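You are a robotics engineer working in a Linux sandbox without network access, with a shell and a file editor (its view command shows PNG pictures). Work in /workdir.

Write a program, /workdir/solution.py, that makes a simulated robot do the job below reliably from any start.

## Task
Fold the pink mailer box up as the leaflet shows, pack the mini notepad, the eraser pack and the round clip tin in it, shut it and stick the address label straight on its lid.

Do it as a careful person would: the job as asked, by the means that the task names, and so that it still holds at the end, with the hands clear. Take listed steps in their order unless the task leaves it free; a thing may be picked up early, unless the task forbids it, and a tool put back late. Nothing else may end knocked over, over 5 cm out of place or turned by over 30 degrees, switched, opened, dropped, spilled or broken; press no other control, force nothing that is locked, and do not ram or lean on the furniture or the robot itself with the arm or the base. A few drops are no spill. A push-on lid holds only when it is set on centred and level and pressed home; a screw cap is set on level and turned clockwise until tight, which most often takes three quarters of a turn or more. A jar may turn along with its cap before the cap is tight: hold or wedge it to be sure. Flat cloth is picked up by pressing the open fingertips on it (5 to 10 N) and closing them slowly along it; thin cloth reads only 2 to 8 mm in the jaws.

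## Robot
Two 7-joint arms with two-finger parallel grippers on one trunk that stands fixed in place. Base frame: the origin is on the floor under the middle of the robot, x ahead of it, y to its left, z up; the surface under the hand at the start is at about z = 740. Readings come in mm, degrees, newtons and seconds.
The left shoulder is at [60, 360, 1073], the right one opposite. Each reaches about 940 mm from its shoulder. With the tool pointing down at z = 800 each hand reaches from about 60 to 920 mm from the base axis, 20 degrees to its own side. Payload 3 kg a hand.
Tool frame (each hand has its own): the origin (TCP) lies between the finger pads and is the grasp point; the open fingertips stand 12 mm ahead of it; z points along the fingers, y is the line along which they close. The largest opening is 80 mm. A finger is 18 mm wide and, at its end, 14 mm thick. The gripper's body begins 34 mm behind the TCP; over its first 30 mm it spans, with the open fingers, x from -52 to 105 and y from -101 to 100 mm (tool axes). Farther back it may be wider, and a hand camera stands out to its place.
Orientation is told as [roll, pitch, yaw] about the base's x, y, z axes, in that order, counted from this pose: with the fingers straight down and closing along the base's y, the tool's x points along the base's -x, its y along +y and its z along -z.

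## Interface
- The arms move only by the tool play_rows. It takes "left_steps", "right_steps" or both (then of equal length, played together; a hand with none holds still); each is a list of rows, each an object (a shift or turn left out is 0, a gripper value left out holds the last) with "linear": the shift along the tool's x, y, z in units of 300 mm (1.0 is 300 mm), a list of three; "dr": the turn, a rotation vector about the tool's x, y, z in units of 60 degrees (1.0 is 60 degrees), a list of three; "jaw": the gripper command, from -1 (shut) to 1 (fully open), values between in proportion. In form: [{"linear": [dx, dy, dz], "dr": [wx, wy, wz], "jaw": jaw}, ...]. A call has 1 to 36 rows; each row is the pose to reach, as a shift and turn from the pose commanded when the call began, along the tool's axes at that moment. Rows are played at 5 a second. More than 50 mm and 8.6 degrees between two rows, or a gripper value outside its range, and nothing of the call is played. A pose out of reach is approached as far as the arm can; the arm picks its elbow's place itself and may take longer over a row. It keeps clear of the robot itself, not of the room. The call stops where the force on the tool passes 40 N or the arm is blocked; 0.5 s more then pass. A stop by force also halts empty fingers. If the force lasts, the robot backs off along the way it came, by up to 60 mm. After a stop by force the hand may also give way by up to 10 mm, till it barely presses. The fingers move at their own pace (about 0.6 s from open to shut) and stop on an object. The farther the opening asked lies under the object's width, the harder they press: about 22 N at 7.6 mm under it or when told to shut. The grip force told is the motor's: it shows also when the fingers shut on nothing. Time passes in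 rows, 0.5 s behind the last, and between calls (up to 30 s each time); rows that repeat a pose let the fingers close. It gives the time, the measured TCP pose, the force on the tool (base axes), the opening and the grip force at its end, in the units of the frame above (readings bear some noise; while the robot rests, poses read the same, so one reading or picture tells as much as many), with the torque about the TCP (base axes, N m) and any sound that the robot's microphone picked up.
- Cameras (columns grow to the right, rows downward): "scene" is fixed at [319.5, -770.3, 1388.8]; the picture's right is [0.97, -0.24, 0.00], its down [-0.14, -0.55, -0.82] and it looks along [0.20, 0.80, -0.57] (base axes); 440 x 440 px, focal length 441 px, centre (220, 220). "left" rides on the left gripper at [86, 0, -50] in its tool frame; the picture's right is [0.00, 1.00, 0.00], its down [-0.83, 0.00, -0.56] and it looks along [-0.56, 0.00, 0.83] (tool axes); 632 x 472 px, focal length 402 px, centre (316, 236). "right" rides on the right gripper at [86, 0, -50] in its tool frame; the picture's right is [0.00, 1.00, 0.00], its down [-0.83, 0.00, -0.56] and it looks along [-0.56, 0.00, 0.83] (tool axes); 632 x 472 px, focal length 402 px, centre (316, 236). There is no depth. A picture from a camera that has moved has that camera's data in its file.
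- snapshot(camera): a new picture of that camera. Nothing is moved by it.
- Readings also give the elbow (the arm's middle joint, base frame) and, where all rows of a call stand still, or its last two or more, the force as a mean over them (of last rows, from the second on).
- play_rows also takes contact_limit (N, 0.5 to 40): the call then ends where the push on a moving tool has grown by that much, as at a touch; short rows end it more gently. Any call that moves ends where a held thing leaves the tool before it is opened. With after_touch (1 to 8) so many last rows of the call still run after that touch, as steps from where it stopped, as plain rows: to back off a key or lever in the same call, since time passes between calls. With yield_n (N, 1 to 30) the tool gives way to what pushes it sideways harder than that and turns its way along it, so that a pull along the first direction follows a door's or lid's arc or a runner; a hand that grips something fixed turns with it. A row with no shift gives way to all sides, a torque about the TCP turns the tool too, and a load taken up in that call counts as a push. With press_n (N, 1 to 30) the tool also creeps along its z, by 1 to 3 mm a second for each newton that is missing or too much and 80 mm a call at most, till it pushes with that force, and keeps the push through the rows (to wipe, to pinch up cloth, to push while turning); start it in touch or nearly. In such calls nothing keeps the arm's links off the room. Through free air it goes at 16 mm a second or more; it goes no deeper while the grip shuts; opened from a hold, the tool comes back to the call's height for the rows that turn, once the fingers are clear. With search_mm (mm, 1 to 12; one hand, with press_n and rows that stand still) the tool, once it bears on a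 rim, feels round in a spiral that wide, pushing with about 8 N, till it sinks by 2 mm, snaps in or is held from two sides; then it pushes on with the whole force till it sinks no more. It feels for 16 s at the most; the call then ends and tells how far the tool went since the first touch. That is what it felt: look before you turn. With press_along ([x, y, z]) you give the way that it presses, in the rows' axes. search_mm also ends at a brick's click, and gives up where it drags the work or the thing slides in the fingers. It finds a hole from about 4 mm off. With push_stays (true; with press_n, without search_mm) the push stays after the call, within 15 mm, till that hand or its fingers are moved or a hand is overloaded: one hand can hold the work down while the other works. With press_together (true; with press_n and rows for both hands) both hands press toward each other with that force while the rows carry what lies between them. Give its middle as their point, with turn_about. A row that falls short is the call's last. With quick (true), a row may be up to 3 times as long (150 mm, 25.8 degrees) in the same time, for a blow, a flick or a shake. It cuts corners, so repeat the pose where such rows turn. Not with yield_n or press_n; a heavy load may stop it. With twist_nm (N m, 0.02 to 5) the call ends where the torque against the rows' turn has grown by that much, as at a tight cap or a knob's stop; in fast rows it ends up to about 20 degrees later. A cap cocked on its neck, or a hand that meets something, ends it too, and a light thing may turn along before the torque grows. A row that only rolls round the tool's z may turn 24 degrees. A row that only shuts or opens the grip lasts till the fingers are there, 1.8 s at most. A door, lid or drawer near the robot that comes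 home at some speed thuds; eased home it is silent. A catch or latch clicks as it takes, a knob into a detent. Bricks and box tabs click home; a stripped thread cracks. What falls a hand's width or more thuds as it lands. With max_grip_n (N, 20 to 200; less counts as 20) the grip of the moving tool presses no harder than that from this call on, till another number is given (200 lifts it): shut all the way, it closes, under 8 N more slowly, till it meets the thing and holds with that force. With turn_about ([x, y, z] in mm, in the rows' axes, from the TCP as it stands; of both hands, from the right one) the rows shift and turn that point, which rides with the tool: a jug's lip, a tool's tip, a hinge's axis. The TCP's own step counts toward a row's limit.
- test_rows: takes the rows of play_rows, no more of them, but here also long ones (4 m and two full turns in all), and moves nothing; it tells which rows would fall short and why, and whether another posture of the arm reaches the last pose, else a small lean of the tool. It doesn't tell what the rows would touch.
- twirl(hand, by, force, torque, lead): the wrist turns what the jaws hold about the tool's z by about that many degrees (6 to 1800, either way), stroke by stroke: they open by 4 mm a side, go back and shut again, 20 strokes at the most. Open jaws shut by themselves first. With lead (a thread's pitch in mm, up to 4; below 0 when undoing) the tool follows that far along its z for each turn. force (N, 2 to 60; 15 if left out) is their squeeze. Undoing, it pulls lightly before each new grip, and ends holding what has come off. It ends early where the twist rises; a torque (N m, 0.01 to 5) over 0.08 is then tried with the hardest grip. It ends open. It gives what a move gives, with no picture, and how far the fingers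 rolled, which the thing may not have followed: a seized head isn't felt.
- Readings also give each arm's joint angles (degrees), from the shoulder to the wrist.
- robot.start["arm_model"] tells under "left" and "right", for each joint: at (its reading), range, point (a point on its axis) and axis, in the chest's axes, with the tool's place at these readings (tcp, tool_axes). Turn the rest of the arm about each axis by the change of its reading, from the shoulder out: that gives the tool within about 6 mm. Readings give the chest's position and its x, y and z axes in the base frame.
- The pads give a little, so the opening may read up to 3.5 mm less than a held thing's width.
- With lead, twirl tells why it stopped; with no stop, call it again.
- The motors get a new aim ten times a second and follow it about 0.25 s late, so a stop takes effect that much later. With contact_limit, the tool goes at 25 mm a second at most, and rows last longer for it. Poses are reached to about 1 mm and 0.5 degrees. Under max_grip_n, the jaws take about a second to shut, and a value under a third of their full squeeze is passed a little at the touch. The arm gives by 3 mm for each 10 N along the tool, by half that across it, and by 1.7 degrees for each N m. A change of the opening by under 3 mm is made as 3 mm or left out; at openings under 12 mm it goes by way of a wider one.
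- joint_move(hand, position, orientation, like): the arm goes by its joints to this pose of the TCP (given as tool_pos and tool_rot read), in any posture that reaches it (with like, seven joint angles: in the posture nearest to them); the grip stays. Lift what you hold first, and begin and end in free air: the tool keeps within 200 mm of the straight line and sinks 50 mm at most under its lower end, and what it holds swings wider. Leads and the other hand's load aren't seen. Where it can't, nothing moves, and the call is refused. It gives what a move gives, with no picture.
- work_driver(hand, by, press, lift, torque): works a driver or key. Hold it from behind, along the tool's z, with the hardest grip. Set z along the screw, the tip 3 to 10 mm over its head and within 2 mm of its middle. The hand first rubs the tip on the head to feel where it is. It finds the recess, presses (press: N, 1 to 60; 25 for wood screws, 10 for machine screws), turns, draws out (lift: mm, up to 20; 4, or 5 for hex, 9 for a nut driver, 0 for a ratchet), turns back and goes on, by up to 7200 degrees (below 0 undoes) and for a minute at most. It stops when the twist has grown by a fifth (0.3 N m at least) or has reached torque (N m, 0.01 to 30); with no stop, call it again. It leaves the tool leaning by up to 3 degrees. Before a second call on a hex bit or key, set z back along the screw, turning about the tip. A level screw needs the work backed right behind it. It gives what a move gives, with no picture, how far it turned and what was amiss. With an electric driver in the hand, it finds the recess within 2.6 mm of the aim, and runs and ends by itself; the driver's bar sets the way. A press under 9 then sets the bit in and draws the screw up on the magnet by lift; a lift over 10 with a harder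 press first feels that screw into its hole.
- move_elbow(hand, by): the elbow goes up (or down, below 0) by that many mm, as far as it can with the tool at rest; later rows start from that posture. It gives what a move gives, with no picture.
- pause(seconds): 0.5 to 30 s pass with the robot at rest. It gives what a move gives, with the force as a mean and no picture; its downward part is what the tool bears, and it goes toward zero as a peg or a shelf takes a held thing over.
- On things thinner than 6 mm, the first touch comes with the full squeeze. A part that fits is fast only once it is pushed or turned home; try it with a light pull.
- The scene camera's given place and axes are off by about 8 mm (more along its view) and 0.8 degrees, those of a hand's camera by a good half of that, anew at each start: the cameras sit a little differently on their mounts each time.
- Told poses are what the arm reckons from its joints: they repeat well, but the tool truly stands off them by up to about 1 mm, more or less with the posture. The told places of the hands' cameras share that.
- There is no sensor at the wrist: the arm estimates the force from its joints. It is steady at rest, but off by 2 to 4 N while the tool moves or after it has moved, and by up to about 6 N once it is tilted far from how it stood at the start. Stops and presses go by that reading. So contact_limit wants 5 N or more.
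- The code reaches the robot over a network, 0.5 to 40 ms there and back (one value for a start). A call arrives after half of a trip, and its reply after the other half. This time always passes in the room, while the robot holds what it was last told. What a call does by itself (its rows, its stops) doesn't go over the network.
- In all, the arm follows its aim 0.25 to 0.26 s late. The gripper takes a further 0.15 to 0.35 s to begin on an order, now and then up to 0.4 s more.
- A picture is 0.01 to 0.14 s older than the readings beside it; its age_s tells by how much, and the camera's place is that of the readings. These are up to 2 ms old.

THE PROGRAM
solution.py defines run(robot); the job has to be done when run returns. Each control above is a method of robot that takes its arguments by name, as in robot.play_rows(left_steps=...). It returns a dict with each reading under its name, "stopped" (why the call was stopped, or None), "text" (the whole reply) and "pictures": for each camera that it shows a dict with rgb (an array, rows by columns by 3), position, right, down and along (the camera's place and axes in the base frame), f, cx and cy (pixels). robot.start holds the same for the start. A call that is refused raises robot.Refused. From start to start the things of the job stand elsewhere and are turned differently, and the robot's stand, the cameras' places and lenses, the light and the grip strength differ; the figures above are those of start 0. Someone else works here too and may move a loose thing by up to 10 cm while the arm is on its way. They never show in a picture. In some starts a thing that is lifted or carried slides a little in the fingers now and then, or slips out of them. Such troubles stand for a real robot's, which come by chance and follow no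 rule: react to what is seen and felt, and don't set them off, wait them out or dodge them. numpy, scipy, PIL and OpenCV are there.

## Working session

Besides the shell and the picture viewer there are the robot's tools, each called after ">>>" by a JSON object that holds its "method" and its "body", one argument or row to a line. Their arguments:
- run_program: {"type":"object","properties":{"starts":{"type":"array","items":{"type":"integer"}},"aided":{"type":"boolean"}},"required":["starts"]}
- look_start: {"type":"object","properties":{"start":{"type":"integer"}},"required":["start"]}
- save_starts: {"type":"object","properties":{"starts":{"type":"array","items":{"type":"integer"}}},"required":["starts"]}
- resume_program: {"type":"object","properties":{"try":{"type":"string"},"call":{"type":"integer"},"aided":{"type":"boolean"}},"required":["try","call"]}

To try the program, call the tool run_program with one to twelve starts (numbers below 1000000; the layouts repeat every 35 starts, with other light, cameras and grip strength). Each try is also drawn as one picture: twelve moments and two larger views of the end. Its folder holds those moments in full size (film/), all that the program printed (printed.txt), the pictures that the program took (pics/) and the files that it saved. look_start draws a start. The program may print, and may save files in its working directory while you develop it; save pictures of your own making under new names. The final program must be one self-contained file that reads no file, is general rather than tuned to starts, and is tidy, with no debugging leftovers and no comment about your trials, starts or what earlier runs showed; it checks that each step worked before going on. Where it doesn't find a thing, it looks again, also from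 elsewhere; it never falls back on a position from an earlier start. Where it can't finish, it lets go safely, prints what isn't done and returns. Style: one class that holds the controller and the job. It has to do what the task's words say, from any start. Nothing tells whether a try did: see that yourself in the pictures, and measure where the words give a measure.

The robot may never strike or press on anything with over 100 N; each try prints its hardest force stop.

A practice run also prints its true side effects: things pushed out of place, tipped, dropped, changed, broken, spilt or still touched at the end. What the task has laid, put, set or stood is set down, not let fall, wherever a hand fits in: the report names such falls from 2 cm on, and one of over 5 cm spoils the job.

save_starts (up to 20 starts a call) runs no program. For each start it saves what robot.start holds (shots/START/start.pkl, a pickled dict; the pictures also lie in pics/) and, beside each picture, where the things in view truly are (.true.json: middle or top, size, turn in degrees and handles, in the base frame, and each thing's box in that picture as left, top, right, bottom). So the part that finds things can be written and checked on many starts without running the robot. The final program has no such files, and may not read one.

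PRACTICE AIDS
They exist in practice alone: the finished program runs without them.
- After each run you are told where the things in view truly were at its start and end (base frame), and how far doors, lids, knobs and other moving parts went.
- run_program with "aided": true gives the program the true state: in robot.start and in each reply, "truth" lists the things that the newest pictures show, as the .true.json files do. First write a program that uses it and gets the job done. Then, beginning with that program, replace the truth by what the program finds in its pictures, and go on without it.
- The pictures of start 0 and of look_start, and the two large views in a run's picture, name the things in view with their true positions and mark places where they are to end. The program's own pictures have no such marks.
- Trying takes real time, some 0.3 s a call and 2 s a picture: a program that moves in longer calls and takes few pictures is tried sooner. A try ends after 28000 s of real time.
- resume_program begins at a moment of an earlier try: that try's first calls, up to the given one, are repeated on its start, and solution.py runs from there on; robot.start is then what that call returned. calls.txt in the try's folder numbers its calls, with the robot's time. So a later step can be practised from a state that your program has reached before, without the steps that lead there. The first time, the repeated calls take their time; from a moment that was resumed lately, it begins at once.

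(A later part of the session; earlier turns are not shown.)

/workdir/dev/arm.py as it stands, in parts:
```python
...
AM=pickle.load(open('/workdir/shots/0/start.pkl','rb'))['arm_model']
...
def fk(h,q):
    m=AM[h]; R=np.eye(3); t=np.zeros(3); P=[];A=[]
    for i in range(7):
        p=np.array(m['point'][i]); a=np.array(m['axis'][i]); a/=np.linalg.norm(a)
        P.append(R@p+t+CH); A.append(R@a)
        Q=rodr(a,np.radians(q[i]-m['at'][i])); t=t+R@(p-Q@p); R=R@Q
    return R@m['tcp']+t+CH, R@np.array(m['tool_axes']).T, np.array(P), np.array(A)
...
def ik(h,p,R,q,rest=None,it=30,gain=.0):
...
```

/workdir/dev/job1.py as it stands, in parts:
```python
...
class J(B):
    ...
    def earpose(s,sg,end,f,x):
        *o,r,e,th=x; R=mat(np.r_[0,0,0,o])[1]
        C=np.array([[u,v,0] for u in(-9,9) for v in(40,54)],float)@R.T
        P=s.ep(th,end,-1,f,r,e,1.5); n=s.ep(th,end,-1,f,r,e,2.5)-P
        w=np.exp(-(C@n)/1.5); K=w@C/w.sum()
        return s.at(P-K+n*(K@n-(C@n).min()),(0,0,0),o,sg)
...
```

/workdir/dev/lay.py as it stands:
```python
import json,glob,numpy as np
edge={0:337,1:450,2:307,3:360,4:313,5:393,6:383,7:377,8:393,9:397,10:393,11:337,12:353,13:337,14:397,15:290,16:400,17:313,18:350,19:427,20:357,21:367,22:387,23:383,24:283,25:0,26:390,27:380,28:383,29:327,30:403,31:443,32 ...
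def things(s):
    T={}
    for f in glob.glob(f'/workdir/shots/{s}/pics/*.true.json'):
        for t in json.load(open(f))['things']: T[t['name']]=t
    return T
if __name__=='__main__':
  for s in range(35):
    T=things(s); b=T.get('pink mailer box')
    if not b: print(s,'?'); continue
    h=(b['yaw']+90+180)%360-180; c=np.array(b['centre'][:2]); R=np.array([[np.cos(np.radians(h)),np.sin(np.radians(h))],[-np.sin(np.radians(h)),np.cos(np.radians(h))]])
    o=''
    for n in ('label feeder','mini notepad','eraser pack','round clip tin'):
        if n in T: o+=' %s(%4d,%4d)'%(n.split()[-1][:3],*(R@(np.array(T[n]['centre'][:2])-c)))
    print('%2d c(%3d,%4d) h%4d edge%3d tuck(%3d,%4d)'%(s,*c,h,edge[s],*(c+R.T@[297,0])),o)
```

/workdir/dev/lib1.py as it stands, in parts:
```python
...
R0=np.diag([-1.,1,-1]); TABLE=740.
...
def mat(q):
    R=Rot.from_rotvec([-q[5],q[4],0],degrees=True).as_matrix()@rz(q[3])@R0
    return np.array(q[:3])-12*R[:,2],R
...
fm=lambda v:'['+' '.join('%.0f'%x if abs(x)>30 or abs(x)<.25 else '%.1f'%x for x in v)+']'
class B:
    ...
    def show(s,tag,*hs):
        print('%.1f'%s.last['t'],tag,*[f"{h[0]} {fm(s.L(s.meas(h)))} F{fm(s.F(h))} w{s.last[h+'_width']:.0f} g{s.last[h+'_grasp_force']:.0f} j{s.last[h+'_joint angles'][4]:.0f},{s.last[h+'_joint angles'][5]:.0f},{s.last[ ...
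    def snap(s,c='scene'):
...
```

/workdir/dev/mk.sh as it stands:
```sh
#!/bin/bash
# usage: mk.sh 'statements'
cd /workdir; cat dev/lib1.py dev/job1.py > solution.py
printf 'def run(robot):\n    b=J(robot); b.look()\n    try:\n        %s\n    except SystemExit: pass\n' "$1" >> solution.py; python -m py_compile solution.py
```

```bash
cd /workdir; cat dev/job1.py
```

```text
HAND={1:'left',-1:'right'}
class J(B):
    def up(s,h,z=200):
        q=s.L(s.cmd[h]); q[2]=max(q[2],z); s.go(h,s.W(*q))
    def chk(s,tag,*h):
        s.show(tag,*h)
        if 'out of reach' in s.last['text'] or s.last['stopped'] and 'changed by as much' not in s.last['text'] and 'held thing left' not in s.last['text']: s.snap(); raise SystemExit
    def look(s):
        s.snap(); T=s.truth()
        for c in ('right','left'):
            if 'pink mailer box' in s.truth(): break
            s.snap(c)
        s.truebox()
    def thrust(s,h,P,x0,R,fs,sg=1):
        """P(d,u,z,twist,roll): pose d along flap, u across"""
        s.go(h,P(x0+18,0,60,3,0),P(x0+18,0,8,3,0),jaw=48)
        s.go(h,P(x0+18,0,-2,3,0),step=1.2,contact_limit=5)
        z=s.L(s.meas(h))[2]+.2
        s.go(h,P(x0+18,0,z,3,0),hold=1)
        s.go(h,P(x0+3,0,z,3,0),step=1.2,contact_limit=5); s.show('edge',h)
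        ax=(s.L(P(1,0,0,0,0))-s.L(P(0,0,0,0,0)))[:3]
        def at(): q=s.L(s.cmd[h]); return q[:3]@ax,q[2]
        def pr(q,**k):
            s.go(h,q,press_n=7,press_along=s.along(h,-ax),**k); s.sync(h); return at()
        d,_=at(); d,z=pr(P(d,0,z,3,0),hold=2); s.show('press',h)
        d,z=pr(P(d-400/R,0,z+R*.115,3,0),step=2.5); s.show('rise',h)
        d,z=pr(P(d,.6,z-38*sin(12),3,12),ang=2.5)
        d,z=pr(P(d,.6,z,-3,12),ang=2); s.show('swap',h)
        d,z=pr(P(d-R*.016,0,z+R*.09,-3,12),step=4); s.show('rise',h)
        s.go(h,*[P(d+(R+dr)*cos(f)-R*cos(12),0,z+(R+dr)*sin(f)-R*sin(12),-3,12) for f,dr in fs],step=12); s.show('arc',h)
    def flaphold(s,side):
        h=HAND[side]; s.go(h,s.W(0,side*195,170,-90*side,0,18*side),s.W(0,side*195,15,-90*side,0,18*side),jaw=66)
        s.hold(h,s.W(0,side*195,5.5,-90*side,0,18*side),25)
    def back1(s):
        W=s.W; h='right'
        s.go2({'left':[W(-15,30,170,0,5,0),W(-15,30,15,0,5,0)],h:[W(315,-10,170,3)]},jaw={'left':66,h:48})
        s.hold('left',W(-15,30,4,0,5,0)); s.chk('hold','left')
        P=lambda d,u,z,tw,ro: W(d,-10+u,z,tw,0,-ro)
        s.thrust(h,P,297,239,[(16,.3),(20,.8),(25,1.3),(30,2),(36,2.5),(43,2.5),(50,2.5),(57,2.5),(64,2.5),(70,2.5)])
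        s.last=s.r.pause(seconds=2)
        q=s.L(s.cmd[h]); s.go(h,*[W(56.4+250*cos(f)+12,-10,245*sin(f)-12,-3,0,-12) for f in (60,50,40)],W(310,-10,160,0),step=20); s.look(); s.chk('back1',h,'left')
    def back2(s):
        W=s.W; h='right'; s.up('left',170); s.flaphold(1); s.chk('hold','left')
        A=lambda f,ov=25: W(56.4+241*cos(f)+10,-40,241*sin(f)-ov,0,0,-12)
        s.go(h,W(310,-40,70,0,0,-12),jaw=0)
        for fs in ((24,30,36,43,50,60),(70,80,90,100)):
            s.go(h,*[A(f) for f in fs],step=15); s.chk('f%d'%fs[-1],h,'left')
        C=lambda t,r: W(56.4+r*cos(t)+1.5*sin(t)+9,-40,1.5+r*sin(t)-1.5*cos(t),0,0,-12)
        for t in (110,120,130,137,143):
            s.go(h,C(t,215),step=15); s.chk('t%d'%t,h,'left')
        s.last=s.r.pause(seconds=5); s.snap(); s.chk('held',h,'left')
        s.go(h,C(130,220),C(115,225),C(100,228),C(85,230),C(72,235),C(72,290),step=25); s.look(); s.chk('free',h,'left')
    def front2(s):
        W=s.W; h='right'; o=(0,-10,-12)
        P=lambda t,r=60: W(-56.5-r*cos(t)-1.5*sin(t)-9,-25,3.5+r*sin(t)-1.5*cos(t),*o)
        s.go(h,W(-60,-60,290,*o),W(-120,-40,150,*o),W(-120,-25,50,*o))
        s.go(h,*[P(t) for t in np.linspace(60,128,9)],step=8); s.chk('128',h,'left')
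        s.go(h,P(138),step=1.5,contact_limit=6); s.chk('138',h,'left')
        s.last=s.r.pause(seconds=5); s.chk('held',h,'left')
        s.go(h,*[P(t) for t in np.linspace(125,65,5)],W(-110,-25,130,*o),step=20); s.look(); s.chk('free',h,'left')
    def ep(s,th,end,sg,f,r,e,b):
        a=np.array([end*cos(th),0,sin(th)]); n=np.array([-end*sin(th),0,cos(th)]); o=np.array([0,sg,0.])
        return np.array([end*56.4,sg*90,1.5])+r*a+e*(cos(f)*o+sin(f)*n)-b*(cos(f)*n-sin(f)*o)
    def at(s,P,K,o,sg):
        """right-side pose whose hand point K lies at P, mirrored for the left"""
        R=mat(np.r_[0,0,0,o])[1]; q=np.r_[P-R@[K[0],K[1],-K[2]],o]
        return s.W(*(q*[1,-sg,1,-sg,1,-sg]))
    def earpose(s,sg,end,f,x):
        *o,r,e,th=x; R=mat(np.r_[0,0,0,o])[1]
        C=np.array([[u,v,0] for u in(-9,9) for v in(40,54)],float)@R.T
        P=s.ep(th,end,-1,f,r,e,1.5); n=s.ep(th,end,-1,f,r,e,2.5)-P
        w=np.exp(-(C@n)/1.5); K=w@C/w.sum()
        return s.at(P-K+n*(K@n-(C@n).min()),(0,0,0),o,sg)
    def ear(s,sg,end,top=155,tilt=1):
        h=HAND[sg]; o=HAND[-sg]; W=s.W
        if end<0: V=np.array([[-40,0,-18,-3,30,44,90],[0,0,-18,-3,30,44,90],[25,0,-18,-6,30,45,90],[50,0,-16,-10,30,45,90],[75,0,-10,-12,30,45,90],[100,0,-4,-12,30,44,90],[125,0,2,-12,30,42,86],[160,0,12,-10,30,37,78]])
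        else: V=np.array([[-36,127,23,-29,38,42,87],[-10,111,9,-35,38,42,88],[10,93,-2,-39,38,42,90],[30,69,-12,-36,37,43,90],[45,47,-17,-34,37,43,90],[60,25,-23,-27,37,42,90],[75,6,-24,-17,39,42,90],[90,-10,-25,-13,41,42,90],[110,-11,-18,-5,44,43,87],[130,-3,-21,-2,42,39,82],[160,8,-30,-2,40,38,76]])
        V[:,-1]=90-(90-V[:,-1])*tilt
        def E(f,d=(0,0,0)):
            q=s.earpose(sg,end,f,[np.interp(f,V[:,0],c) for c in V.T[1:]]); q[:3]+=rz(s.box[2])@(np.array(d)*[1,-sg,1]); return q
        if end<0:
            s.elbow(h,380); s.go(h,E(-40,(0,0,100)),jaw=80); s.elbow(h,380); s.go(h,E(-40))
        else:
            s.elbow(h,380); s.go(h,W(0,sg*210,150,0,0,sg*10),W(60,sg*215,150,-sg*110,5,sg*20),jaw=80); s.elbow(h,380)
            s.go(h,E(-36,(12,-60,50)),E(-36,(6,-25,5)),E(-36),step=25); s.chk('e0',h,o)
        s.go(h,*[E(f) for f in (-10,10,30,45,60,75)],step=8,ang=6); s.elbow(h,370); s.go(h,E(90),E(105),E(120),step=8,ang=6); s.snap(); s.chk('e120',h,o)
        s.go(h,E(130),E(140),step=3); s.snap(); s.chk('e140',h,o)
        s.go(h,E(top),step=3,hold=18); s.snap(); s.chk('held',h,o)
        s.go(h,E(130),E(110),E(85),E(70,(0,-10,0)),E(70,(-10,-45,80)),step=20); s.snap(); s.chk('free',h,o)
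    def elbow(s,h,z):
        by=float(z+740-s.last[h+'_elbow'][2])
        if by<-25: s.last=s.r.move_elbow(hand=h,by=by)
    def basehold(s,y=100):
        W=s.W; h='left'; q=s.L(s.cmd[h])
        s.go(h,W(0,200,150,q[3],0,10),W(-10,200,150,q[3]//360*360+360*(q[3]%360>180),0,0),jaw=76); s.sync(h); s.cmd[h][3]=(s.cmd[h][3]+180)%360-180
        s.elbow(h,420)
        s.go(h,W(-12,y,130,0,0,0),W(-12,y,15,0,0,0),step=20); s.chk('basehold',h)
        s.hold(h,W(-12,y,4,0,0,0),25); s.snap(); s.chk('basehold',h)
    def flap(s,al,be,l,k=.5):
        d=lambda t:np.array([cos(t),sin(t)])
        return np.array([93.2,1.5])+69.1*d(al)+6.8*d(al+be*k)+l*d(al+be)-1.5*d(al+be+90)
    def side(s,sg,x=-10,jaw=62):
        h=HAND[sg]; o=HAND[-sg]; W=s.W
        def P(rho,z,roll=0,j=jaw): return s.at(np.array([x,-rho,z]),(0,j/2+14,0),(0,0,-roll),sg)
        s.go(h,P(246,110,-1),P(246,8,-1),jaw=jaw); s.chk('down',h,o)
        s.go(h,P(246,-2,-1),step=1.2,contact_limit=5)
        here=lambda: s.L(s.meas(h))[:3]-s.L(P(0,0,-1))[:3]
        z=here()[2]+.3
        s.go(h,P(246,z,-1),hold=1)
        s.go(h,P(230,z,-1),step=1.2,contact_limit=5); s.show('edge',h,o)
        s.go(h,P(sg*here()[1],z,-1),hold=2,press_n=7,press_along=s.along(h,[0,-sg,0])); s.sync(h); s.show('press',h,o)
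        s.side2(sg,x,jaw)
    def chain(s,al,t,i,l):
        d=lambda t:np.array([cos(t),sin(t)])
        return np.array([93.2,1.5])+69.1*d(al)+6.8*d(al+t)+l*d(al+t+i)-1.5*d(al+t+i+90)
    def side2(s,sg,x=-10,jaw=62):
        h=HAND[sg]; o=HAND[-sg]; W=s.W
        def P(rho,z,roll=0,j=jaw): return s.at(np.array([x,-rho,z]),(0,j/2+14,0),(0,0,-roll),sg)
        def look(t): s.snap(h); s.chk(t,h,o)
        here=s.L(s.meas(h))[:3]-s.L(P(0,0,-1))[:3]
        off=np.array([sg*here[1]-236.,here[2]-.5]); print(off)
        E=lambda t,i,pre,dn: P(*(s.chain(0,t,i,67-pre)-[0,dn]+off))
        s.go(h,E(2,2,0,-.3),E(4,4,0,-.3),E(7,7,0,-.3),E(10,10,1,0),E(13,14,2.5,0),step=3); look('27')
        s.go(h,E(14,22,4,0),E(15,30,4,1),step=3); look('45')
        s.go(h,E(17,38,4,4),E(20,48,3,8),step=4); look('68')
        s.go(h,E(22,58,2,12),E(25,66,0,15),step=4); look('90')
        Q=lambda al,t,i,l,roll=18: P(*s.chain(al,t,i,l),roll)
        s.go(h,Q(10,22,62,51,3),Q(25,20,56,50,8),step=6); look('a25')
        s.go(h,Q(45,20,54,48,15),Q(65,20,54,46),step=8,ang=3); look('a65')
        s.go(h,Q(80,20,54,44),Q(90,22,58,42),step=8); look('a90')
        C=lambda rho,z,roll,j: np.r_[W(x,sg*rho,z,0,0,sg*roll),j]
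        s.go(h,C(76,62,14,48),step=3,hold=2); look('190')
        q=s.L(s.cmd[o])
        if q[2]<15: s.go(o,W(*(q+[-3,0,12,0,0,0])),W(*(q+[-3,-sg*80,16,0,0,0])),W(*(q+[-10,-sg*100,120,0,-4,0])))
        else: s.go(o,W(*(q+[-3,0,55,0,0,0])),W(*(q+[-10,-sg*100,100,0,-4,0])))
        s.go(h,C(74,52,5,44),C(74,42,0,44),C(74,31,0,44),step=3); look('225')
        for j in(30,18):
            s.go(h,C(min(96-j/2,89.8),31,0,j),step=3,hold=2)
        look('j18'); s.latch(sg,x)
    def ridgehold(s,sg):
        h=HAND[sg]; W=s.W
        s.go(h,W(-12,sg*118,130),W(-12,sg*118,34),jaw=80); s.hold(h,W(-12,sg*118,27),25); s.snap(); s.chk('ridge',h)
    def latch(s,sg,x=-10):
        h=HAND[sg]; o=HAND[-sg]; W=s.W
        def look(t): s.snap(h); s.chk(t,h)
        C=lambda rho,z,roll,j: np.r_[W(x,sg*rho,z,0,0,sg*roll),j]
        s.go(h,C(89.8,31,0,0),step=3,hold=7); look('shut')
        done=False
        for k,j in enumerate((12,7.5,7,6)):
            s.go(h,C(89.8,31,0,j),step=3,hold=6)
            for z in(21,17,14.5):
                s.go(h,C(89.8,z,0,j),step=2,hold=2); done|='click' in s.last['text']; look('j%d'%j)
                if done or s.F(h)[2]>31: break
            s.go(h,C(89.8,31,0,j),step=3)
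            if done: break
        s.go(h,C(89.8,31,0,24),hold=4); look('open')
        s.go(h,C(84,31,0,40),hold=4);
        s.go(h,C(84,130,0,40)); look('up'); s.snap()
    def over(s):
        W=s.W; h='right'; o=(0,-10,-12)
        P=lambda t,r=60: W(-56.5-r*cos(t)-1.5*sin(t)-9,-25,3.5+r*sin(t)-1.5*cos(t),*o)
        for t in (141,145,149,153,158,163):
            s.go(h,P(t),step=1.5,hold=3); s.snap(); s.chk('t%d'%t,h,'left')
            if np.linalg.norm(s.F(h))>20: break
        s.last=s.r.pause(seconds=2); s.snap(); s.chk('held',h,'left')
        s.go(h,*[P(t) for t in np.linspace(145,65,7)],W(-110,-25,130,*o),step=20); s.look(); s.chk('free',h,'left')
        s.last=s.r.pause(seconds=20); s.look(); s.chk('free',h,'left')
    def back3(s):
        W=s.W; h='right'
        def C(t,r,lx=22): return s.at(np.array([56.4+r*cos(t)+1.5*sin(t),-25,1.5+r*sin(t)-1.5*cos(t)]),(9,0,0),(0,lx,-10),-1)
        s.go(h,C(130,200,5),C(128,150,22),C(126,90),C(124,60),step=15); s.snap(); s.chk('slid',h,'left')
        s.go(h,C(135,60),C(146,60),step=3); s.snap(); s.chk('146',h,'left')
        s.go(h,C(146,60),hold=22,press_n=29,press_along=s.along(h,[-sin(152),0,cos(152)])); s.snap(); s.chk('pressed',h,'left')
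        s.sync(h)
        s.go(h,C(140,60),C(125,62),C(105,64,30),C(90,70,32),C(70,80,32),W(150,-30,200,0,10,-10),W(150,-30,290,0,0,-10),step=20); s.sync(h); s.look(); s.chk('free',h,'left')
    def front3(s):
        W=s.W; h='right'; o=(0,-10,-12)
        P=lambda t,r=60: W(-56.5-r*cos(t)-1.5*sin(t)-9,-25,3.5+r*sin(t)-1.5*cos(t),*o)
        s.go(h,W(-60,-60,290,*o),W(-120,-40,150,*o),W(-120,-25,50,*o))
        s.go(h,*[P(t) for t in np.linspace(60,128,9)],step=8); s.go(h,P(137),P(146),step=3); s.chk('146',h,'left')
        s.go(h,P(146),hold=22,press_n=29,press_along=s.along(h,[sin(152),0,cos(152)])); s.snap(); s.chk('pressed',h,'left')
        s.sync(h)
        s.go(h,*[P(t) for t in np.linspace(140,75,6)],W(-110,-25,130,*o),step=20); s.sync(h); s.look(); s.chk('free',h,'left')
    def nudge(s,sg):
        h=HAND[sg]
        W=lambda x,y,z,lx=0,ly=15: s.W(x,sg*y,z,0,lx,sg*ly)
        s.go(h,W(60,220,130),W(140,200,240),W(140,50,240,10),W(120,50,215,10),jaw=0)
        s.go(h,W(47,50,215,10),step=12,hold=2); s.go(h,W(90,50,220,10),W(90,50,270,10),W(-100,100,270,0),W(-100,70,50),step=40)
        s.go(h,W(-65.5,70,50),step=4,hold=2); s.go(h,W(-90,70,60),W(-80,200,120)); s.snap(); s.chk('nudged',h)
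```

```bash
cd /workdir; cat dev/arm.py; cat dev/cl.py; cat dev/q.sh
```

```text
import numpy as np, pickle
from scipy.spatial.transform import Rotation as Rot
AM=pickle.load(open('/workdir/shots/0/start.pkl','rb'))['arm_model']
CH=np.array([0,0,1073.])
def rodr(a,t):
    K=np.array([[0,-a[2],a[1]],[a[2],0,-a[0]],[-a[1],a[0],0]]); return np.eye(3)+np.sin(t)*K+(1-np.cos(t))*K@K
def fk(h,q):
    m=AM[h]; R=np.eye(3); t=np.zeros(3); P=[];A=[]
    for i in range(7):
        p=np.array(m['point'][i]); a=np.array(m['axis'][i]); a/=np.linalg.norm(a)
        P.append(R@p+t+CH); A.append(R@a)
        Q=rodr(a,np.radians(q[i]-m['at'][i])); t=t+R@(p-Q@p); R=R@Q
    return R@m['tcp']+t+CH, R@np.array(m['tool_axes']).T, np.array(P), np.array(A)
def jac(p,P,A): return np.vstack([np.cross(A,p-P).T/300,A.T])
def ik(h,p,R,q,rest=None,it=30,gain=.0):
    q=np.array(q,float); lo,hi=np.array(AM[h]['range']).T
    for k in range(it):
        p0,Ra,P,A=fk(h,q); e=np.r_[(p-p0)/300,Rot.from_matrix(R@Ra.T).as_rotvec()]
        J=jac(p0,P,A); Ji=J.T@np.linalg.inv(J@J.T+1e-4*np.eye(6)); d=Ji@e
        if rest is not None: d+=gain*(np.eye(7)-Ji@J)@np.radians(rest-q)
        d*=min(1,.3/max(abs(d).max(),1e-9)); q=np.clip(q+np.degrees(d),lo,hi)
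        if abs(d).max()<1e-4: break
    return q,np.linalg.norm(e[:3])*300,np.degrees(np.linalg.norm(e[3:]))
import numpy as np, cv2, sys
sys.path.insert(0,'/workdir/dev')
from lib1 import *
def fill(poly,st=3.):
    poly=np.array(poly,float); lo=poly.min(0); hi=poly.max(0); P=[]
    for x in np.arange(lo[0],hi[0],st):
        for y in np.arange(lo[1],hi[1],st):
            if cv2.pointPolygonTest(poly.astype('f4'),(x,y),False)>=0: P.append((x,y))
    for a,b in zip(poly,np.roll(poly,-1,0)):
        n=int(np.linalg.norm(b-a)/1.5)+1
        P+=[a+(b-a)*k/n for k in range(n)]
    P=np.array(P); return np.c_[P,np.full(len(P),1.5)]
def rect(x0,x1,y0,y1): return [(x0,y0),(x1,y0),(x1,y1),(x0,y1)]
# name: parent, polygon, hinge point, outward dir
PAN={'base':(None,rect(-56.4,56.4,-93,93),None,None),
 'fw':('base',rect(-125.3,-56.5,-90,90),(-56.5,0),(-1,0)),
 'bw':('base',rect(56.4,125.4,-90,90),(56.4,0),(1,0)),
 'ld':('bw',rect(125.4,234.9,-82,82),(125.4,0),(1,0)),
 'tf':('ld',[(234.9,-77),(280,-77),(292,-70),(297,-58),(297,58),(292,70),(280,77),(234.9,77)],(234.9,0),(1,0))}
for n,g in(('l',1),('r',-1)):
    S=lambda p:[(x,y*g) for x,y in p]
    ear=[(59.5,90),(123.5,90),(121.7,117.5),(107.5,142.5),(63,142.5),(59.5,139)]
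    PAN[n+'be']=('bw',S(ear),(0,90*g),(0,g)); PAN[n+'fe']=('fw',S([(-x,y) for x,y in ear]),(0,90*g),(0,g))
    PAN[n+'ow']=('base',S(rect(-58,58,93.2,162.3)),(0,93.2*g),(0,g))
    PAN[n+'wt']=(n+'ow',S(rect(-55,55,162.3,169.1)),(0,162.3*g),(0,g))
    PAN[n+'iw']=(n+'wt',S([(-54,169.1),(54,169.1),(51,236),(40,236),(40,239),(20,239),(20,236),(-20,236),(-20,239),(-40,239),(-40,236),(-51,236)]),(0,169.1*g),(0,g))
    PAN[n+'lw']=('ld',S([(128,82),(228,82),(207,142),(174,142),(152,133),(137,114)]),(0,82*g),(0,g))
PTS={k:fill(v[1]) for k,v in PAN.items()}
def xf(n,A,P):
    while PAN[n][0]:
        par,_,h,d=PAN[n]; h=np.array([*h,1.5]); ax=np.cross([*d,0],[0,0,1])
        P=Rot.from_rotvec(ax*A.get(n,0),degrees=True).apply(P-h)+h; n=par
    return P
def panels(A): return {n:xf(n,A,PTS[n]) for n in PAN}
def parts(jaw):
    j=jaw/2; o={}
    for g in(1,-1):
        o['tip%+d'%g]=((-9,9),sorted((g*j,g*(j+14))),(0,18))
        o['mid%+d'%g]=((-9,9),sorted((g*j,g*(j+19))),(18,32))
        o['top%+d'%g]=((-10,10),sorted((g*j,g*(j+26))),(32,46))
    o['body']=((-22,22),(-102,102),(46,60)); o['body2']=((-31,31),(-102,102),(60,112))
    o['block']=((-54,-29),(-17,17),(59,96)); o['cam']=((72,110),(-13,13),(60,96)); o['rod']=((30,90),(-6,6),(80,115))
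    o['wrist']=((-46,46),(-46,46),(112,300))
    return o
def local(q,P):
    p,R=mat(q); X=(P-(p+12*R[:,2]))@R; X[:,2]*=-1; return X
def clear(q,jaw,A,lim=12,extra={}):
    out=[]; pn=panels(A); pn.update(extra)
    p,R=mat(q); tip=p+12*R[:,2]
    for hn,b in parts(jaw).items():
        b=np.array(b,float); c=b.mean(1); h=(b[:,1]-b[:,0])/2
        cor=np.array([[x,y,-z] for x in b[0] for y in b[1] for z in b[2]])@R.T+tip
        if cor[:,2].min()<lim: out.append((cor[:,2].min(),hn,'table'))
        for n,P in pn.items():
            d=abs(local(q,P)-c)-h; d=(np.linalg.norm(np.maximum(d,0),axis=1)+np.minimum(d.max(1),0)).min()-1.5
            if d<lim: out.append((d,hn,n))
    return sorted(out)
def pc(q,jaw,A,lim=12,tag='',**k): print(tag,fm(q),' '.join('%s/%s:%.0f'%(h,n,d) for d,h,n in clear(q,jaw,A,lim,**k)[:7]))
def dist(q,jaw,P):
    X=local(q,P); best=1e9,None
    for hn,b in parts(jaw).items():
        b=np.array(b,float); d=abs(X-b.mean(1))-(b[:,1]-b[:,0])/2
        d=(np.linalg.norm(np.maximum(d,0),axis=1)+np.minimum(d.max(1),0)).min()-1.5
        if d<best[0]: best=d,hn
    return best
def push(qs,jaw,A,name,f0=0,n=6,lim=8,dirn=1):
    """quasi-static: how far the panel is pushed along the path"""
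    f=f0; qs=[np.array(q,float) for q in qs]
    for i,q in enumerate(qs):
        for k in (range(1,n+1) if i else [n]):
            p=qs[i-1]+(q-qs[i-1])*k/n if i else q
            while dist(p,jaw,xf(name,dict(A,**{name:f}),PTS[name]))[0]<0 and abs(f)<170: f+=dirn
        pc(q,jaw,dict(A,**{name:f}),lim,tag='%4d'%f)
def ep(th,end,sg,f,r,e,b):
    a=np.array([end*cos(th),0,sin(th)]); n=np.array([-end*sin(th),0,cos(th)]); o=np.array([0,sg,0.])
    return np.array([end*56.4,sg*90,1.5])+r*a+e*(cos(f)*o+sin(f)*n)-b*(cos(f)*n-sin(f)*o)
def tab(q,jaw):
    p,R=mat(q); tip=p+12*R[:,2]
    return min((np.array([[x,y,-z] for x in b[0] for y in b[1] for z in b[2]])@R.T+tip)[:,2].min() for b in parts(jaw).values())
def handpts(q,jaw,st=8):
    p,R=mat(q); tip=p+12*R[:,2]; P=[]
    for b in parts(jaw).values():
        g=np.stack(np.meshgrid(*[np.linspace(l,h,int((h-l)/st)+2) for l,h in b]),-1).reshape(-1,3)
        b=np.array(b); P.append(g[((g==b[:,0])|(g==b[:,1])).any(1)])
    return (np.vstack(P)*[1,1,-1])@R.T+tip
def at(P,K,o):
    """pose with orientation o whose hand point K=(u,v,s) lies at P"""
    R=mat(np.r_[0,0,0,o])[1]; return np.r_[P-R@[K[0],K[1],-K[2]],o]
#!/bin/bash
d=$(ls -d /workdir/runs/*/ | sort | tail -1); sed -E 's/(\] w[0-9]+ g[0-9]+ j[-0-9,]+ e[0-9]+) [lr] \[[^]]*\] (F\[[^]]*\]).* e[0-9]+/\1/; s/ j[-0-9,]+ e[0-9]+//; s/l(be|fe)=-[0-9]+ //g' $d/printed.txt | grep -v -E "^$|changed by as much" | cut -c1-${3:-170} | sed -n "${1:-1},${2:-200}p"
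```

View /workdir/start0/pics/000_scene.png

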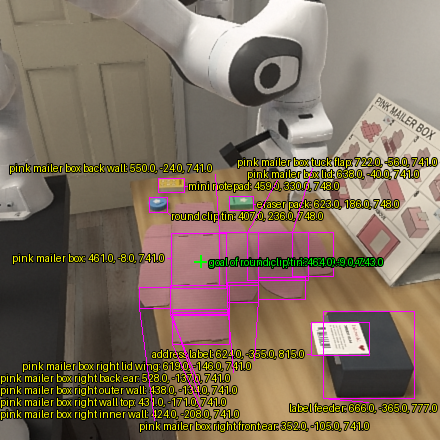

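```bash
cd /workdir; ls runs | tail -5; ls runs/058_start0 runs/058_start0/film; tail -5 runs/058_start0/calls.txt | cut -c1-200; python dev/lay.py | head -40
```

```text
056_start0
057_start0
058_start0
059_start0
060_start0
runs/058_start0:
calls.txt
film
film.png
log.pkl
pics
printed.txt
solution.py

runs/058_start0/film:
00_320s.png
01_320s.png
02_322s.png
03_322s.png
04_322s.png
05_339s.png
06_339s.png
07_346s.png
08_346s.png
09_346s.png
10_346s.png
11_346s.png
202 343.0 s snapshot
203 344.5 s play_rows
204 345.7 s play_rows
205 345.7 s snapshot
206 345.7 s snapshot
 0 c(461,  -8) h -10 edge337 tuck(753, -59)  fee( 263,-315) not( -60, 332) pac( 125, 219) tin( -95, 230)
 1 c(607, -60) h -27 edge450 tuck(871,-194)  fee( 237,-248) not( -19, 300) pac( 100, 346) tin(-134, 274)
 2 c(468,  29) h   7 edge307 tuck(762,  65)  not( 206, 243) pac(  97, 194) tin( 123, 304)
 3 c(527,-134) h -16 edge360 tuck(812,-215)  not(-167, 322) pac(  25, 343) tin(-176, 210)
 4 c(485,-124) h   7 edge313 tuck(779, -87)  fee( -80,-313) not(  50, 323) pac( 146, 192) tin( 164, 275)
 5 c(676, -78) h 157 edge393 tuck(402,  38)  not( 264,-193) pac( 138,-231) tin( 232,-309)
 6 c(519,-132) h -13 edge383 tuck(808,-198)  fee( 192,-318) not(-116, 296) pac( 129, 194) tin(  63, 330)
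 7 c(524,  -4) h  -3 edge377 tuck(820, -19)  not(  40, 311) pac( 140, 283) tin( 296, 244)
 8 c(549,  32) h  -5 edge393 tuck(844,   6)  fee(  18,-366) not(-118, 216) pac( -11, 306) tin(  85, 263)
 9 c(622, -51) h  63 edge397 tuck(756, 213)  not( 125, 247) pac( 383, -27) tin( 253, 240)
10 c(529, -13) h  34 edge393 tuck(775, 153)  fee( -82,-359) not( 163, 192) pac( 330, 108) tin( 242, 163)
11 c(472, -76) h -23 edge337 tuck(745,-192)  fee( 275,-238) not(-124, 200) pac( 131, 342) tin( -60, 282)
12 c(517,  -5) h  -6 edge353 tuck(812, -36)  fee(  13,-381) not( 168, 238) pac( 167, 343) tin( -56, 319)
13 c(487, -73) h -19 edge337 tuck(767,-169)  fee( 133,-394) not( 136, 224) pac( 114, 356) tin(-152, 249)
14 c(633, -19) h 130 edge397 tuck(442, 208)  fee(-155, 241) not( 315,-216) pac( 171,-325) tin( 258,-329)
15 c(444, -76) h  11 edge290 tuck(735, -19)  fee( 135,-278) not(  34, 360) pac( 138, 292) tin( 208, 254)
16 c(574, -11) h  -7 edge400 tuck(868, -47)  not(-121, 205) pac( 124, 224) tin( -26, 280)
17 c(435,-124) h  12 edge313 tuck(725, -62)  fee( 115,-301) not( -15, 305) pac( 347, 159) tin( 174, 240)
18 c(592,  18) h  90 edge350 tuck(592, 315)  fee(-344,  -8) not( 290, 142) pac( 308, -89) tin( 196, 208)
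19 c(578, -87) h -14 edge427 tuck(866,-158)  not( -58, 298) pac( 117, 356) tin( 125, 220)
20 c(506,-133) h  24 edge357 tuck(777, -12)  fee(-143,-215) not(  29, 352) pac( 283, 296) tin( 171, 223)
21 c(501, -19) h -10 edge367 tuck(793, -70)  fee(  88,-346) not( -32, 304) pac( 149, 243) tin(  84, 321)
22 c(576,  83) h   0 edge387 tuck(873,  83)  fee( -76,-414) not(-100, 301) pac(  22, 300) tin( 108, 192)
23 c(529,  17) h  -6 edge383 tuck(824, -14)  fee(  38,-325) not( 253, 348) pac( 124, 201) tin( -37, 288)
24 c(543, -48) h 130 edge283 tuck(352, 179)  fee(-165, 296) not( 378, -69) pac( 180,-274) tin( 301,-164)
25 c(585, -23) h  28 edge  0 tuck(847, 116)  not(-141, 217) pac( 141, 214) tin(  70, 321)
26 c(542, -19) h  -3 edge390 tuck(838, -34)  not( -98, 264) pac(  -7, 339) tin( 167, 357)
27 c(551, -53) h  -1 edge380 tuck(847, -58)  fee( -34,-342) not( -45, 328) pac(  95, 318) tin(-126, 314)
28 c(523,  52) h  12 edge383 tuck(813, 113)  fee( -58,-386) not(  16, 305) pac( 207, 259) tin( 326, 214)
29 c(553,-179) h  55 edge327 tuck(723,  64)  fee(-227,-130) not( 304, 280) pac( 256, 175) tin( 102, 228)
30 c(548, -22) h   7 edge403 tuck(842,  14)  fee( 133,-227) not(  41, 307) pac( 198, 241) tin( 149, 355)
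31 c(558,-160) h  -8 edge443 tuck(852,-201)  not( -95, 227) pac( -19, 332) tin( 112, 318)
32 c(571, -13) h -15 edge470 tuck(857, -89)  not( 218, 320) pac(  60, 367) tin(-103, 310)
33 c(563,  59) h -18 edge437 tuck(845, -32)  fee( 195,-398) not(-108, 238) pac( 145, 308) tin( 143, 199)
34 c(492, -92) h  -9 edge337 tuck(785,-138)  not(-119, 256) pac(  93, 300) tin( -90, 366)
```

```bash
cd /workdir; cat > dev/post.py <<'E'
import sys; sys.path.insert(0,'/workdir/dev')
exec(open('/workdir/dev/lib1.py').read()); exec(open('/workdir/dev/job1.py').read())
from arm import *
class Fake(J):
    def __init__(s,box): s.box=np.array(box,float)
VF=np.array([[-40,0,-18,-3,30,44,90],[0,0,-18,-3,30,44,90],[25,0,-18,-6,30,45,90],[50,0,-16,-10,30,45,90],[75,0,-10,-12,30,45,90],[100,0,-4,-12,30,44,90],[125,0,2,-12,30,42,86],[160,0,12,-10,30,37,78]])
VB=np.array([[-36,127,23,-29,38,42,87],[-10,111,9,-35,38,42,88],[10,93,-2,-39,38,42,90],[30,69,-12,-36,37,43,90],[45,47,-17,-34,37,43,90],[60,25,-23,-27,37,42,90],[75,6,-24,-17,39,42,90],[90,-10,-25,-13,41,42,90],[110,-11,-18,-5,44,43,87],[130,-3,-21,-2,42,39,82],[160,8,-30,-2,40,38,76]])
def E(s,sg,end,f):
    V=VF if end<0 else VB
    return s.earpose(sg,end,f,[np.interp(f,V[:,0],c) for c in V.T[1:]])
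def family(h,q,n=200,seed=0):
    p,R=mat(q); lo,hi=np.array(AM[h]['range']).T; rs=np.random.RandomState(seed); out=[]
    for k in range(n):
        j,e,a=ik(h,p,R,lo+(hi-lo)*rs.rand(7),it=60)
        if e<.5 and a<.3: out.append(np.r_[j,fk(h,j)[2][3]-[0,0,740]])
    return np.array(out)
if __name__=='__main__':
    s=Fake([445,-11,-11])
    for f in(-36,):
        F=family('left',E(s,1,1,f),120); F=F[F[:,5]>0]; F=F[np.argsort(F[:,-1])]
        for r in F[::2]: print(fm(r))
E
python dev/post.py
```

```text
[-37 99 82 93 -62 80 -87 357 481 272]
[-37 99 82 93 -62 80 -87 357 481 272]
[143 -99 -98 92 -62 80 -87 357 481 272]
[143 -99 -98 92 -62 80 -87 357 481 272]
[-106 -99 92 92 115 123 -152 226 83 281]
[-106 -99 92 92 115 123 -152 226 83 281]
[-35 90 75 93 -52 73 -91 364 477 312]
[-108 -85 104 91 99 111 -155 235 85 343]
[-31 78 65 95 -38 65 -98 369 459 367]
[156 -66 -125 96 -20.7 59 -107 368 426 418]
[63 65 -55 91 77 92 -155 261 120 427]
[-20.8 62 50 97 -13.7 58 -111 366 409 436]
[163 -58 -135 97 -6.9 57 -115 363 392 450]
[164 -57 -136 97 -5.4 57 -116 362 387 454]
[-12.5 55 39 97 0 57 -119 359 373 464]
[-12.0 54 39 97 0.7 57 -120 359 370 465]
[-10.8 54 37 97 2.4 57 -121 357 366 468]
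[-132 -52 147 93 60 78 -150 289 174 473]
[0.4 48 24.4 96 16.2 58 -129 346 324 486]
[-146 -47 164 94 47 70 -145 308 217 490]
[10.7 46 12.4 96 26.7 61 -135 335 290 494]
[22.7 45 -1.8 95 37 65 -141 322 253 496]
```

```bash
cd /workdir; python - <<'E'
import sys; sys.path.insert(0,'dev')
from post import *
s=Fake([445,-11,-11]); q=E(s,1,1,-36); print(q, E(s,-1,1,-36))
for h,j in(('left',[-12.5,55,39,97,0,57,-119]),('right',[-91,-81,102,126,109,96,-147]),('left',AM['left']['at']),('left',[2.5,-1.9,.5,120.9,0,61,2.9]),('left',[2.5,-1.9,.5,120.9,0,61,52.9])):
    p,R,_,_=fk(h,j); print(h,j,vec(p,R,0))
E
```

```text
[ 588.4   54.2  776.2 -138.    28.1   24.1] [ 553.5 -125.2  776.2  116.    17.   -32.9]
left [-12.5, 55, 39, 97, 0, 57, -119] [ 584.9   58.3  770.5 -137.6   28.8   23.8]
right [-91, -81, 102, 126, 109, 96, -147] [ 544.8 -141.3  783.3  109.4    5.   -28. ]
left [2.45, -1.86, 0.49, 120.88, 0.04, 60.98, 2.95] [ 595.3  332.4 1058.3    0.     0.     0. ]
left [2.5, -1.9, 0.5, 120.9, 0, 61, 2.9] [ 595.1  331.9 1058.5   -0.1    0.    -0. ]
left [2.5, -1.9, 0.5, 120.9, 0, 61, 52.9] [ 595.1  332.  1058.5   49.9    0.    -0. ]
```

```bash
cd /workdir; python - <<'E'
import re
s=open('dev/job1.py').read()
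s+='''    def posture(s,h,q,like):
        p,R=mat(q); o=Rot.from_matrix(R@R0).as_euler('xyz',degrees=True)
        s.last=s.r.joint_move(hand=h,position=p.tolist(),orientation=o.tolist(),like=list(map(float,like))); s.cmd[h]=np.array(q,float); s.show('posture',h); print(fm(s.last[h+'_joint angles']))
'''
open('dev/job1.py','w').write(s)
s=open('dev/lib1.py').read()
s=s.replace("j{s.last[h+'_joint angles'][4]:.0f},{s.last[h+'_joint angles'][5]:.0f},{s.last[h+'_joint angles'][6]:.0f}","j{','.join('%.0f'%v for v in s.last[h+'_joint angles'])}")
open('dev/lib1.py','w').write(s)
E
dev/mk.sh "b.ridgehold(-1); b.go('left',b.W(-22,230,280,0,0,10)); b.posture('left',b.W(-40,230,280,0,0,10),[-45,-75,110,140,110,70,-12]); b.ear(1,-1,150,.25); b.ear(1,1,150,.25); b.side(1)"
cat > dev/q.sh <<'E'
#!/bin/bash
d=$(ls -d /workdir/runs/*/ | sort | tail -1); sed -E 's/(\] w[0-9]+ g[0-9]+ j[-0-9,]+ e-?[0-9]+) [lr] \[[^]]*\] (F\[[^]]*\]).* e[0-9]+/\1 \2/; s/l(be|fe)=-[0-9]+ //g' $d/printed.txt | ( [ -z "$J" ] && sed -E 's/ j[-0-9,]+ e[0-9]+//g' || cat ) | grep -v -E "^$|changed by as much" | cut -c1-${3:-170} | sed -n "${1:-1},${2:-200}p"
E
```

```text
(no output)
```

>>> {"method": "resume_program", "body": {
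  "try": "058_start0",
  "call": 204,
  "aided": true
}}

```text
start 0: the program crashed; ended at 352 s after 7 calls; force stops 0; side effects: order box right roll is still touched; picture: runs/061_start0/film.png
truly, at the start (base frame, mm): pink mailer box middle [461.0, -8.0, 741.0], turned -100.0 degrees; mini notepad middle [459.0, 330.0, 748.0], turned -101.0 degrees; pink mailer box inside top [464.0, -9.0, 743.0], turned -100.0 degrees; eraser pack middle [623.0, 186.0, 748.0], turned -102.0 degrees; round clip tin middle [407.0, 236.0, 748.0], turned 23.0 degrees; address label middle [624.0, -355.0, 815.0], turned -104.0 degrees; pink mailer box right lid wing middle [619.0, -146.0, 741.0], turned to 0.0 degrees (shut 90.0, open 0.0); pink mailer box right back ear middle [528.0, -137.0, 741.0], turned to 0.0 degrees (shut 90.0, open 0.0); pink mailer box lid middle [638.0, -40.0, 741.0], turned to -0.0 degrees (shut 90.0, open 0.0); pink mailer box right outer wall middle [438.0, -134.0, 741.0], turned to -0.0 degrees (shut 90.0, open 0.0); pink mailer box back wall middle [550.0, -24.0, 741.0], turned to -0.0 degrees (shut 90.0, open 0.0); pink mailer box right wall top middle [431.0, -171.0, 741.0], turned to 0.0 degrees (shut 90.0, open 0.0); label feeder middle [666.0, -365.0, 777.0], turned -104.0 degrees; pink mailer box right inner wall middle [424.0, -208.0, 741.0], turned to 0.0 degrees (shut 90.0, open 0.0); pink mailer box tuck flap middle [722.0, -56.0, 741.0], turned to -0.0 degrees (shut 90.0, open 0.0); pink mailer box right front ear middle [352.0, -105.0, 741.0], turned to -0.0 degrees (shut 90.0, open 0.0)
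truly, at the end (base frame, mm): pink mailer box middle [445.0, -11.0, 742.0], turned -101.0 degrees; mini notepad middle [459.0, 330.0, 748.0], turned -101.0 degrees; eraser pack middle [623.0, 186.0, 748.0], turned -102.0 degrees; round clip tin middle [396.0, 239.0, 748.0], turned 25.0 degrees; address label middle [624.0, -355.0, 815.0], turned -104.0 degrees; pink mailer box right outer wall middle [427.0, -103.0, 776.0], turned to 89.7 degrees (shut 90.0, open 0.0); pink mailer box right inner wall middle [429.0, -96.0, 777.0], turned to 91.9 degrees (shut 90.0, open 0.0); pink mailer box right front ear middle [396.0, -93.0, 775.0], turned to 89.5 degrees (shut 90.0, open 0.0); pink mailer box right lid wing middle [480.0, -128.0, 865.0], turned to 0.1 degrees (shut 90.0, open 0.0); pink mailer box front wall middle [388.0, 0.0, 776.0], turned to 88.3 degrees (shut 90.0, open 0.0); pink mailer box back wall middle [502.0, -22.0, 776.0], turned to 88.0 degrees (shut 90.0, open 0.0); pink mailer box lid middle [501.0, -22.0, 866.0], turned to 4.1 degrees (shut 90.0, open 0.0); pink mailer box tuck flap middle [497.0, -22.0, 951.0], turned to 1.0 degrees (shut 90.0, open 0.0); pink mailer box left lid wing middle [521.0, 84.0, 866.0], turned to 0.1 degrees (shut 90.0, open 0.0); pink mailer box left front ear middle [402.0, 113.0, 775.0], turned to -18.4 degrees (shut 90.0, open 0.0); pink mailer box left back ear middle [531.0, 88.0, 775.0], turned to -19.8 degrees (shut 90.0, open 0.0)
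truly, parts that move: pink mailer box right lid wing turns from 90 (shut) to 0 (open) degrees: 0 at the start, 0 to 0.1 on the way, 0.1 at the end; pink mailer box right back ear turns from 90 (shut) to 0 (open) degrees: 0 at the start, 0 to 0 on the way, 0 at the end; pink mailer box lid turns from 90 (shut) to 0 (open) degrees: -0 at the start, -0 to 4.1 on the way, 4.1 at the end; pink mailer box right outer wall turns from 90 (shut) to 0 (open) degrees: -0 at the start, -0 to 89.9 on the way, 89.7 at the end; pink mailer box back wall turns from 90 (shut) to 0 (open) degrees: -0 at the start, -0 to 88 on the way, 88 at the end; pink mailer box right wall top turns from 90 (shut) to 0 (open) degrees: 0 at the start, 0 to 88.4 on the way, 88.4 at the end; pink mailer box right inner wall turns from 90 (shut) to 0 (open) degrees: 0 at the start, 0 to 99.6 on the way, 91.9 at the end; pink mailer box tuck flap turns from 90 (shut) to 0 (open) degrees: -0 at the start, -0 to 1 on the way, 1 at the end
349.9 ridge r [-11.5 -116 25.2 0 -0.5 -1.5] F[-5.3 3.5 23.7] w79 g0 j-57,-79,106,143,98,72,-10 e370 bw=88 fw=88 lfe=-18 rfe=90 riw=92 row=90 rwt=88 box[445 -11.0 742],-11,0
Traceback (most recent call last):
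  File "solution.py", line 293, in run
    b.ridgehold(-1); b.go('left',b.W(-22,230,280,0,0,10)); b.posture('left',b.W(-40,230,280,0,0,10),[-45,-75,110,140,110,70,-12]); b.ear(1,-1,150,.25); b.ear(1,1,150,.25); b.side(1)
                                                           ~~~~~~~~~^^^^^^^^^^^^^^^^^^^^^^^^^^^^^^^^^^^^^^^^^^^^^^^^^^^^^^^^^^^^^
  File "solution.py", line 289, in posture
    s.last=s.r.joint_move(hand=h,position=p.tolist(),orientation=o.tolist(),like=list(map(float,like))); s.cmd[h]=np.array(q,float); s.show('posture',h); print(fm(s.last[h+'_joint angles']))
           ~~~~~~~~~~~~~~^^^^^^^^^^^^^^^^^^^^^^^^^^^^^^^^^^^^^^^^^^^^^^^^^^^^^^^^^^^^^^^^^^^^^^^^^^^^^^
Refused: it found no way there; nothing moved
```

```bash
cd /workdir; python - <<'E'
import sys; sys.path.insert(0,'dev')
from post import *
for j in([-57,-79,106,143,98,72,-10],[-37,-80,116,161,122,56,-12],[-91,-81,102,126,109,96,-147],[-64,-82,110,158,105,75,-31],[14,5.4,5.6,121.5,-0.7,53.1,20]):
    p,R,P,_=fk('right',j); print(j,vec(p,R,0),P[3],P[5])
s=Fake([445,-11,-11])
for nm,q in(('front0',E(s,1,-1,-20)),('front90',E(s,1,-1,90)),('back45',E(s,1,1,45))):
    F=family('left',q,150); F=F[(F[:,1]>0)]; F=F[np.argsort(np.arctan2(F[:,-2]-360,F[:,-1]-333))]
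    print(nm,q)
    for r in F[::max(1,len(F)//10)]: print('  ',fm(r))
E
```

```text
[-57, -79, 106, 143, 98, 72, -10] [ 407.2 -119.2  762.1  -10.    -0.3   -1.8] [ -44.9  -53.1 1111. ] [323.5 -96.  981.6]
[-37, -80, 116, 161, 122, 56, -12] [ 359.2 -179.4  762.6  -11.7  -18.5   -2.8] [-149.  -109.8 1092.3] [ 213.  -153.9  946.2]
[-91, -81, 102, 126, 109, 96, -147] [ 544.8 -141.3  783.3  109.4    5.   -28. ] [ 146.1  -46.7 1105.5] [ 494.9 -198.  1006.9]
[-64, -82, 110, 158, 105, 75, -31] [ 377.1 -292.2  750.4  -11.5    0.3    0.6] [  -9.3  -41.3 1089. ] [ 313.4 -230.4  969.1]
[14, 5.4, 5.6, 121.5, -0.7, 53.1, 20] [ 584.7 -174.3  996.5   -0.    -0.     0. ] [ 166.2 -325.2 1379.8] [ 501.9 -204.3 1215.4]
front0 [397.9 172.5 766.6 -11.  -17.1   6.4]
   [134 83 -68 157 122 62 -40 -105 78 343]
   [109 41 -58 151 117 24.5 -64 46 108 540]
   [87 28.5 -41 147 124 10.2 -82 123 157 581]
   [63 26.1 -37 163 -29.6 -25.5 49 194 207 588]
   [36 21.3 -3.3 164 6.8 -23.7 15.5 218 251 597]
   [24.2 21.9 11.3 164 20.6 -24.4 2.8 229 266 596]
   [15.9 23.1 21.2 163 30 -25.5 -6.3 239 278 593]
   [17.8 20.7 3.0 142 -142 1.7 -209 238 298 600]
   [17.8 20.7 3.0 142 -142 1.7 -209 238 298 600]
   [-23.1 24.9 38 149 -121 13.7 119 257 389 592]
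   [-63 60 68 155 -118 48 91 259 582 466]
front90 [462.  132.8 760.4 -11.   -4.   13. ]
   [118 99 -77 142 119 91 -37 -12.5 49 265]
   [102 55 -65 139 99 52 -48 74 71 484]
   [65 27.8 -28.7 140 80 20.5 -48 185 185 579]
   [23.4 36 -6.0 118 -140 -22.9 -209 294 268 541]
   [22.9 24.1 11.4 143 55 4.9 -33 240 266 589]
   [14.8 24.5 18.1 145 45 2.4 -24.8 249 284 588]
   [7.0 25.2 23.0 147 27.6 0.3 -11.4 258 303 587]
   [1.6 25.9 24.5 148 8.1 -0.7 4.0 265 320 584]
   [-0.9 26.4 24.6 148 -3.5 -0.7 13.2 268 329 583]
   [-8.4 28.6 26.1 146 -35 0.9 38 279 356 575]
   [-19.6 52 58 124 108 -33 -104 342 386 495]
   [-67 99 74 141 -109 73 64 252 614 260]
back45 [542.3 127.7 770.  -58.  -10.2  36.6]
   [97 87 -74 136 134 93 -100 100 36 329]
   [76 46 -54 132 111 59 -118 190 124 518]
   [38 29.6 -16.2 130 100 36 -125 251 239 569]
   [4.7 30 18.3 129 93 21.5 -127 283 316 567]
   [-0 45 4.2 118 -95 -33 45 342 355 498]
   [-0 45 4.2 118 -95 -33 45 342 355 498]
   [-17.8 37 42 129 83 8.9 -127 306 381 547]
   [-28.1 44 52 131 72 0.7 -120 316 423 525]
   [-24.2 53 33 110 -141 -18.2 81 346 439 470]
   [-37 50 52 139 6.9 -6.8 -67 319 476 495]
   [-64 88 64 130 -98 31 4.6 265 613 308]
```

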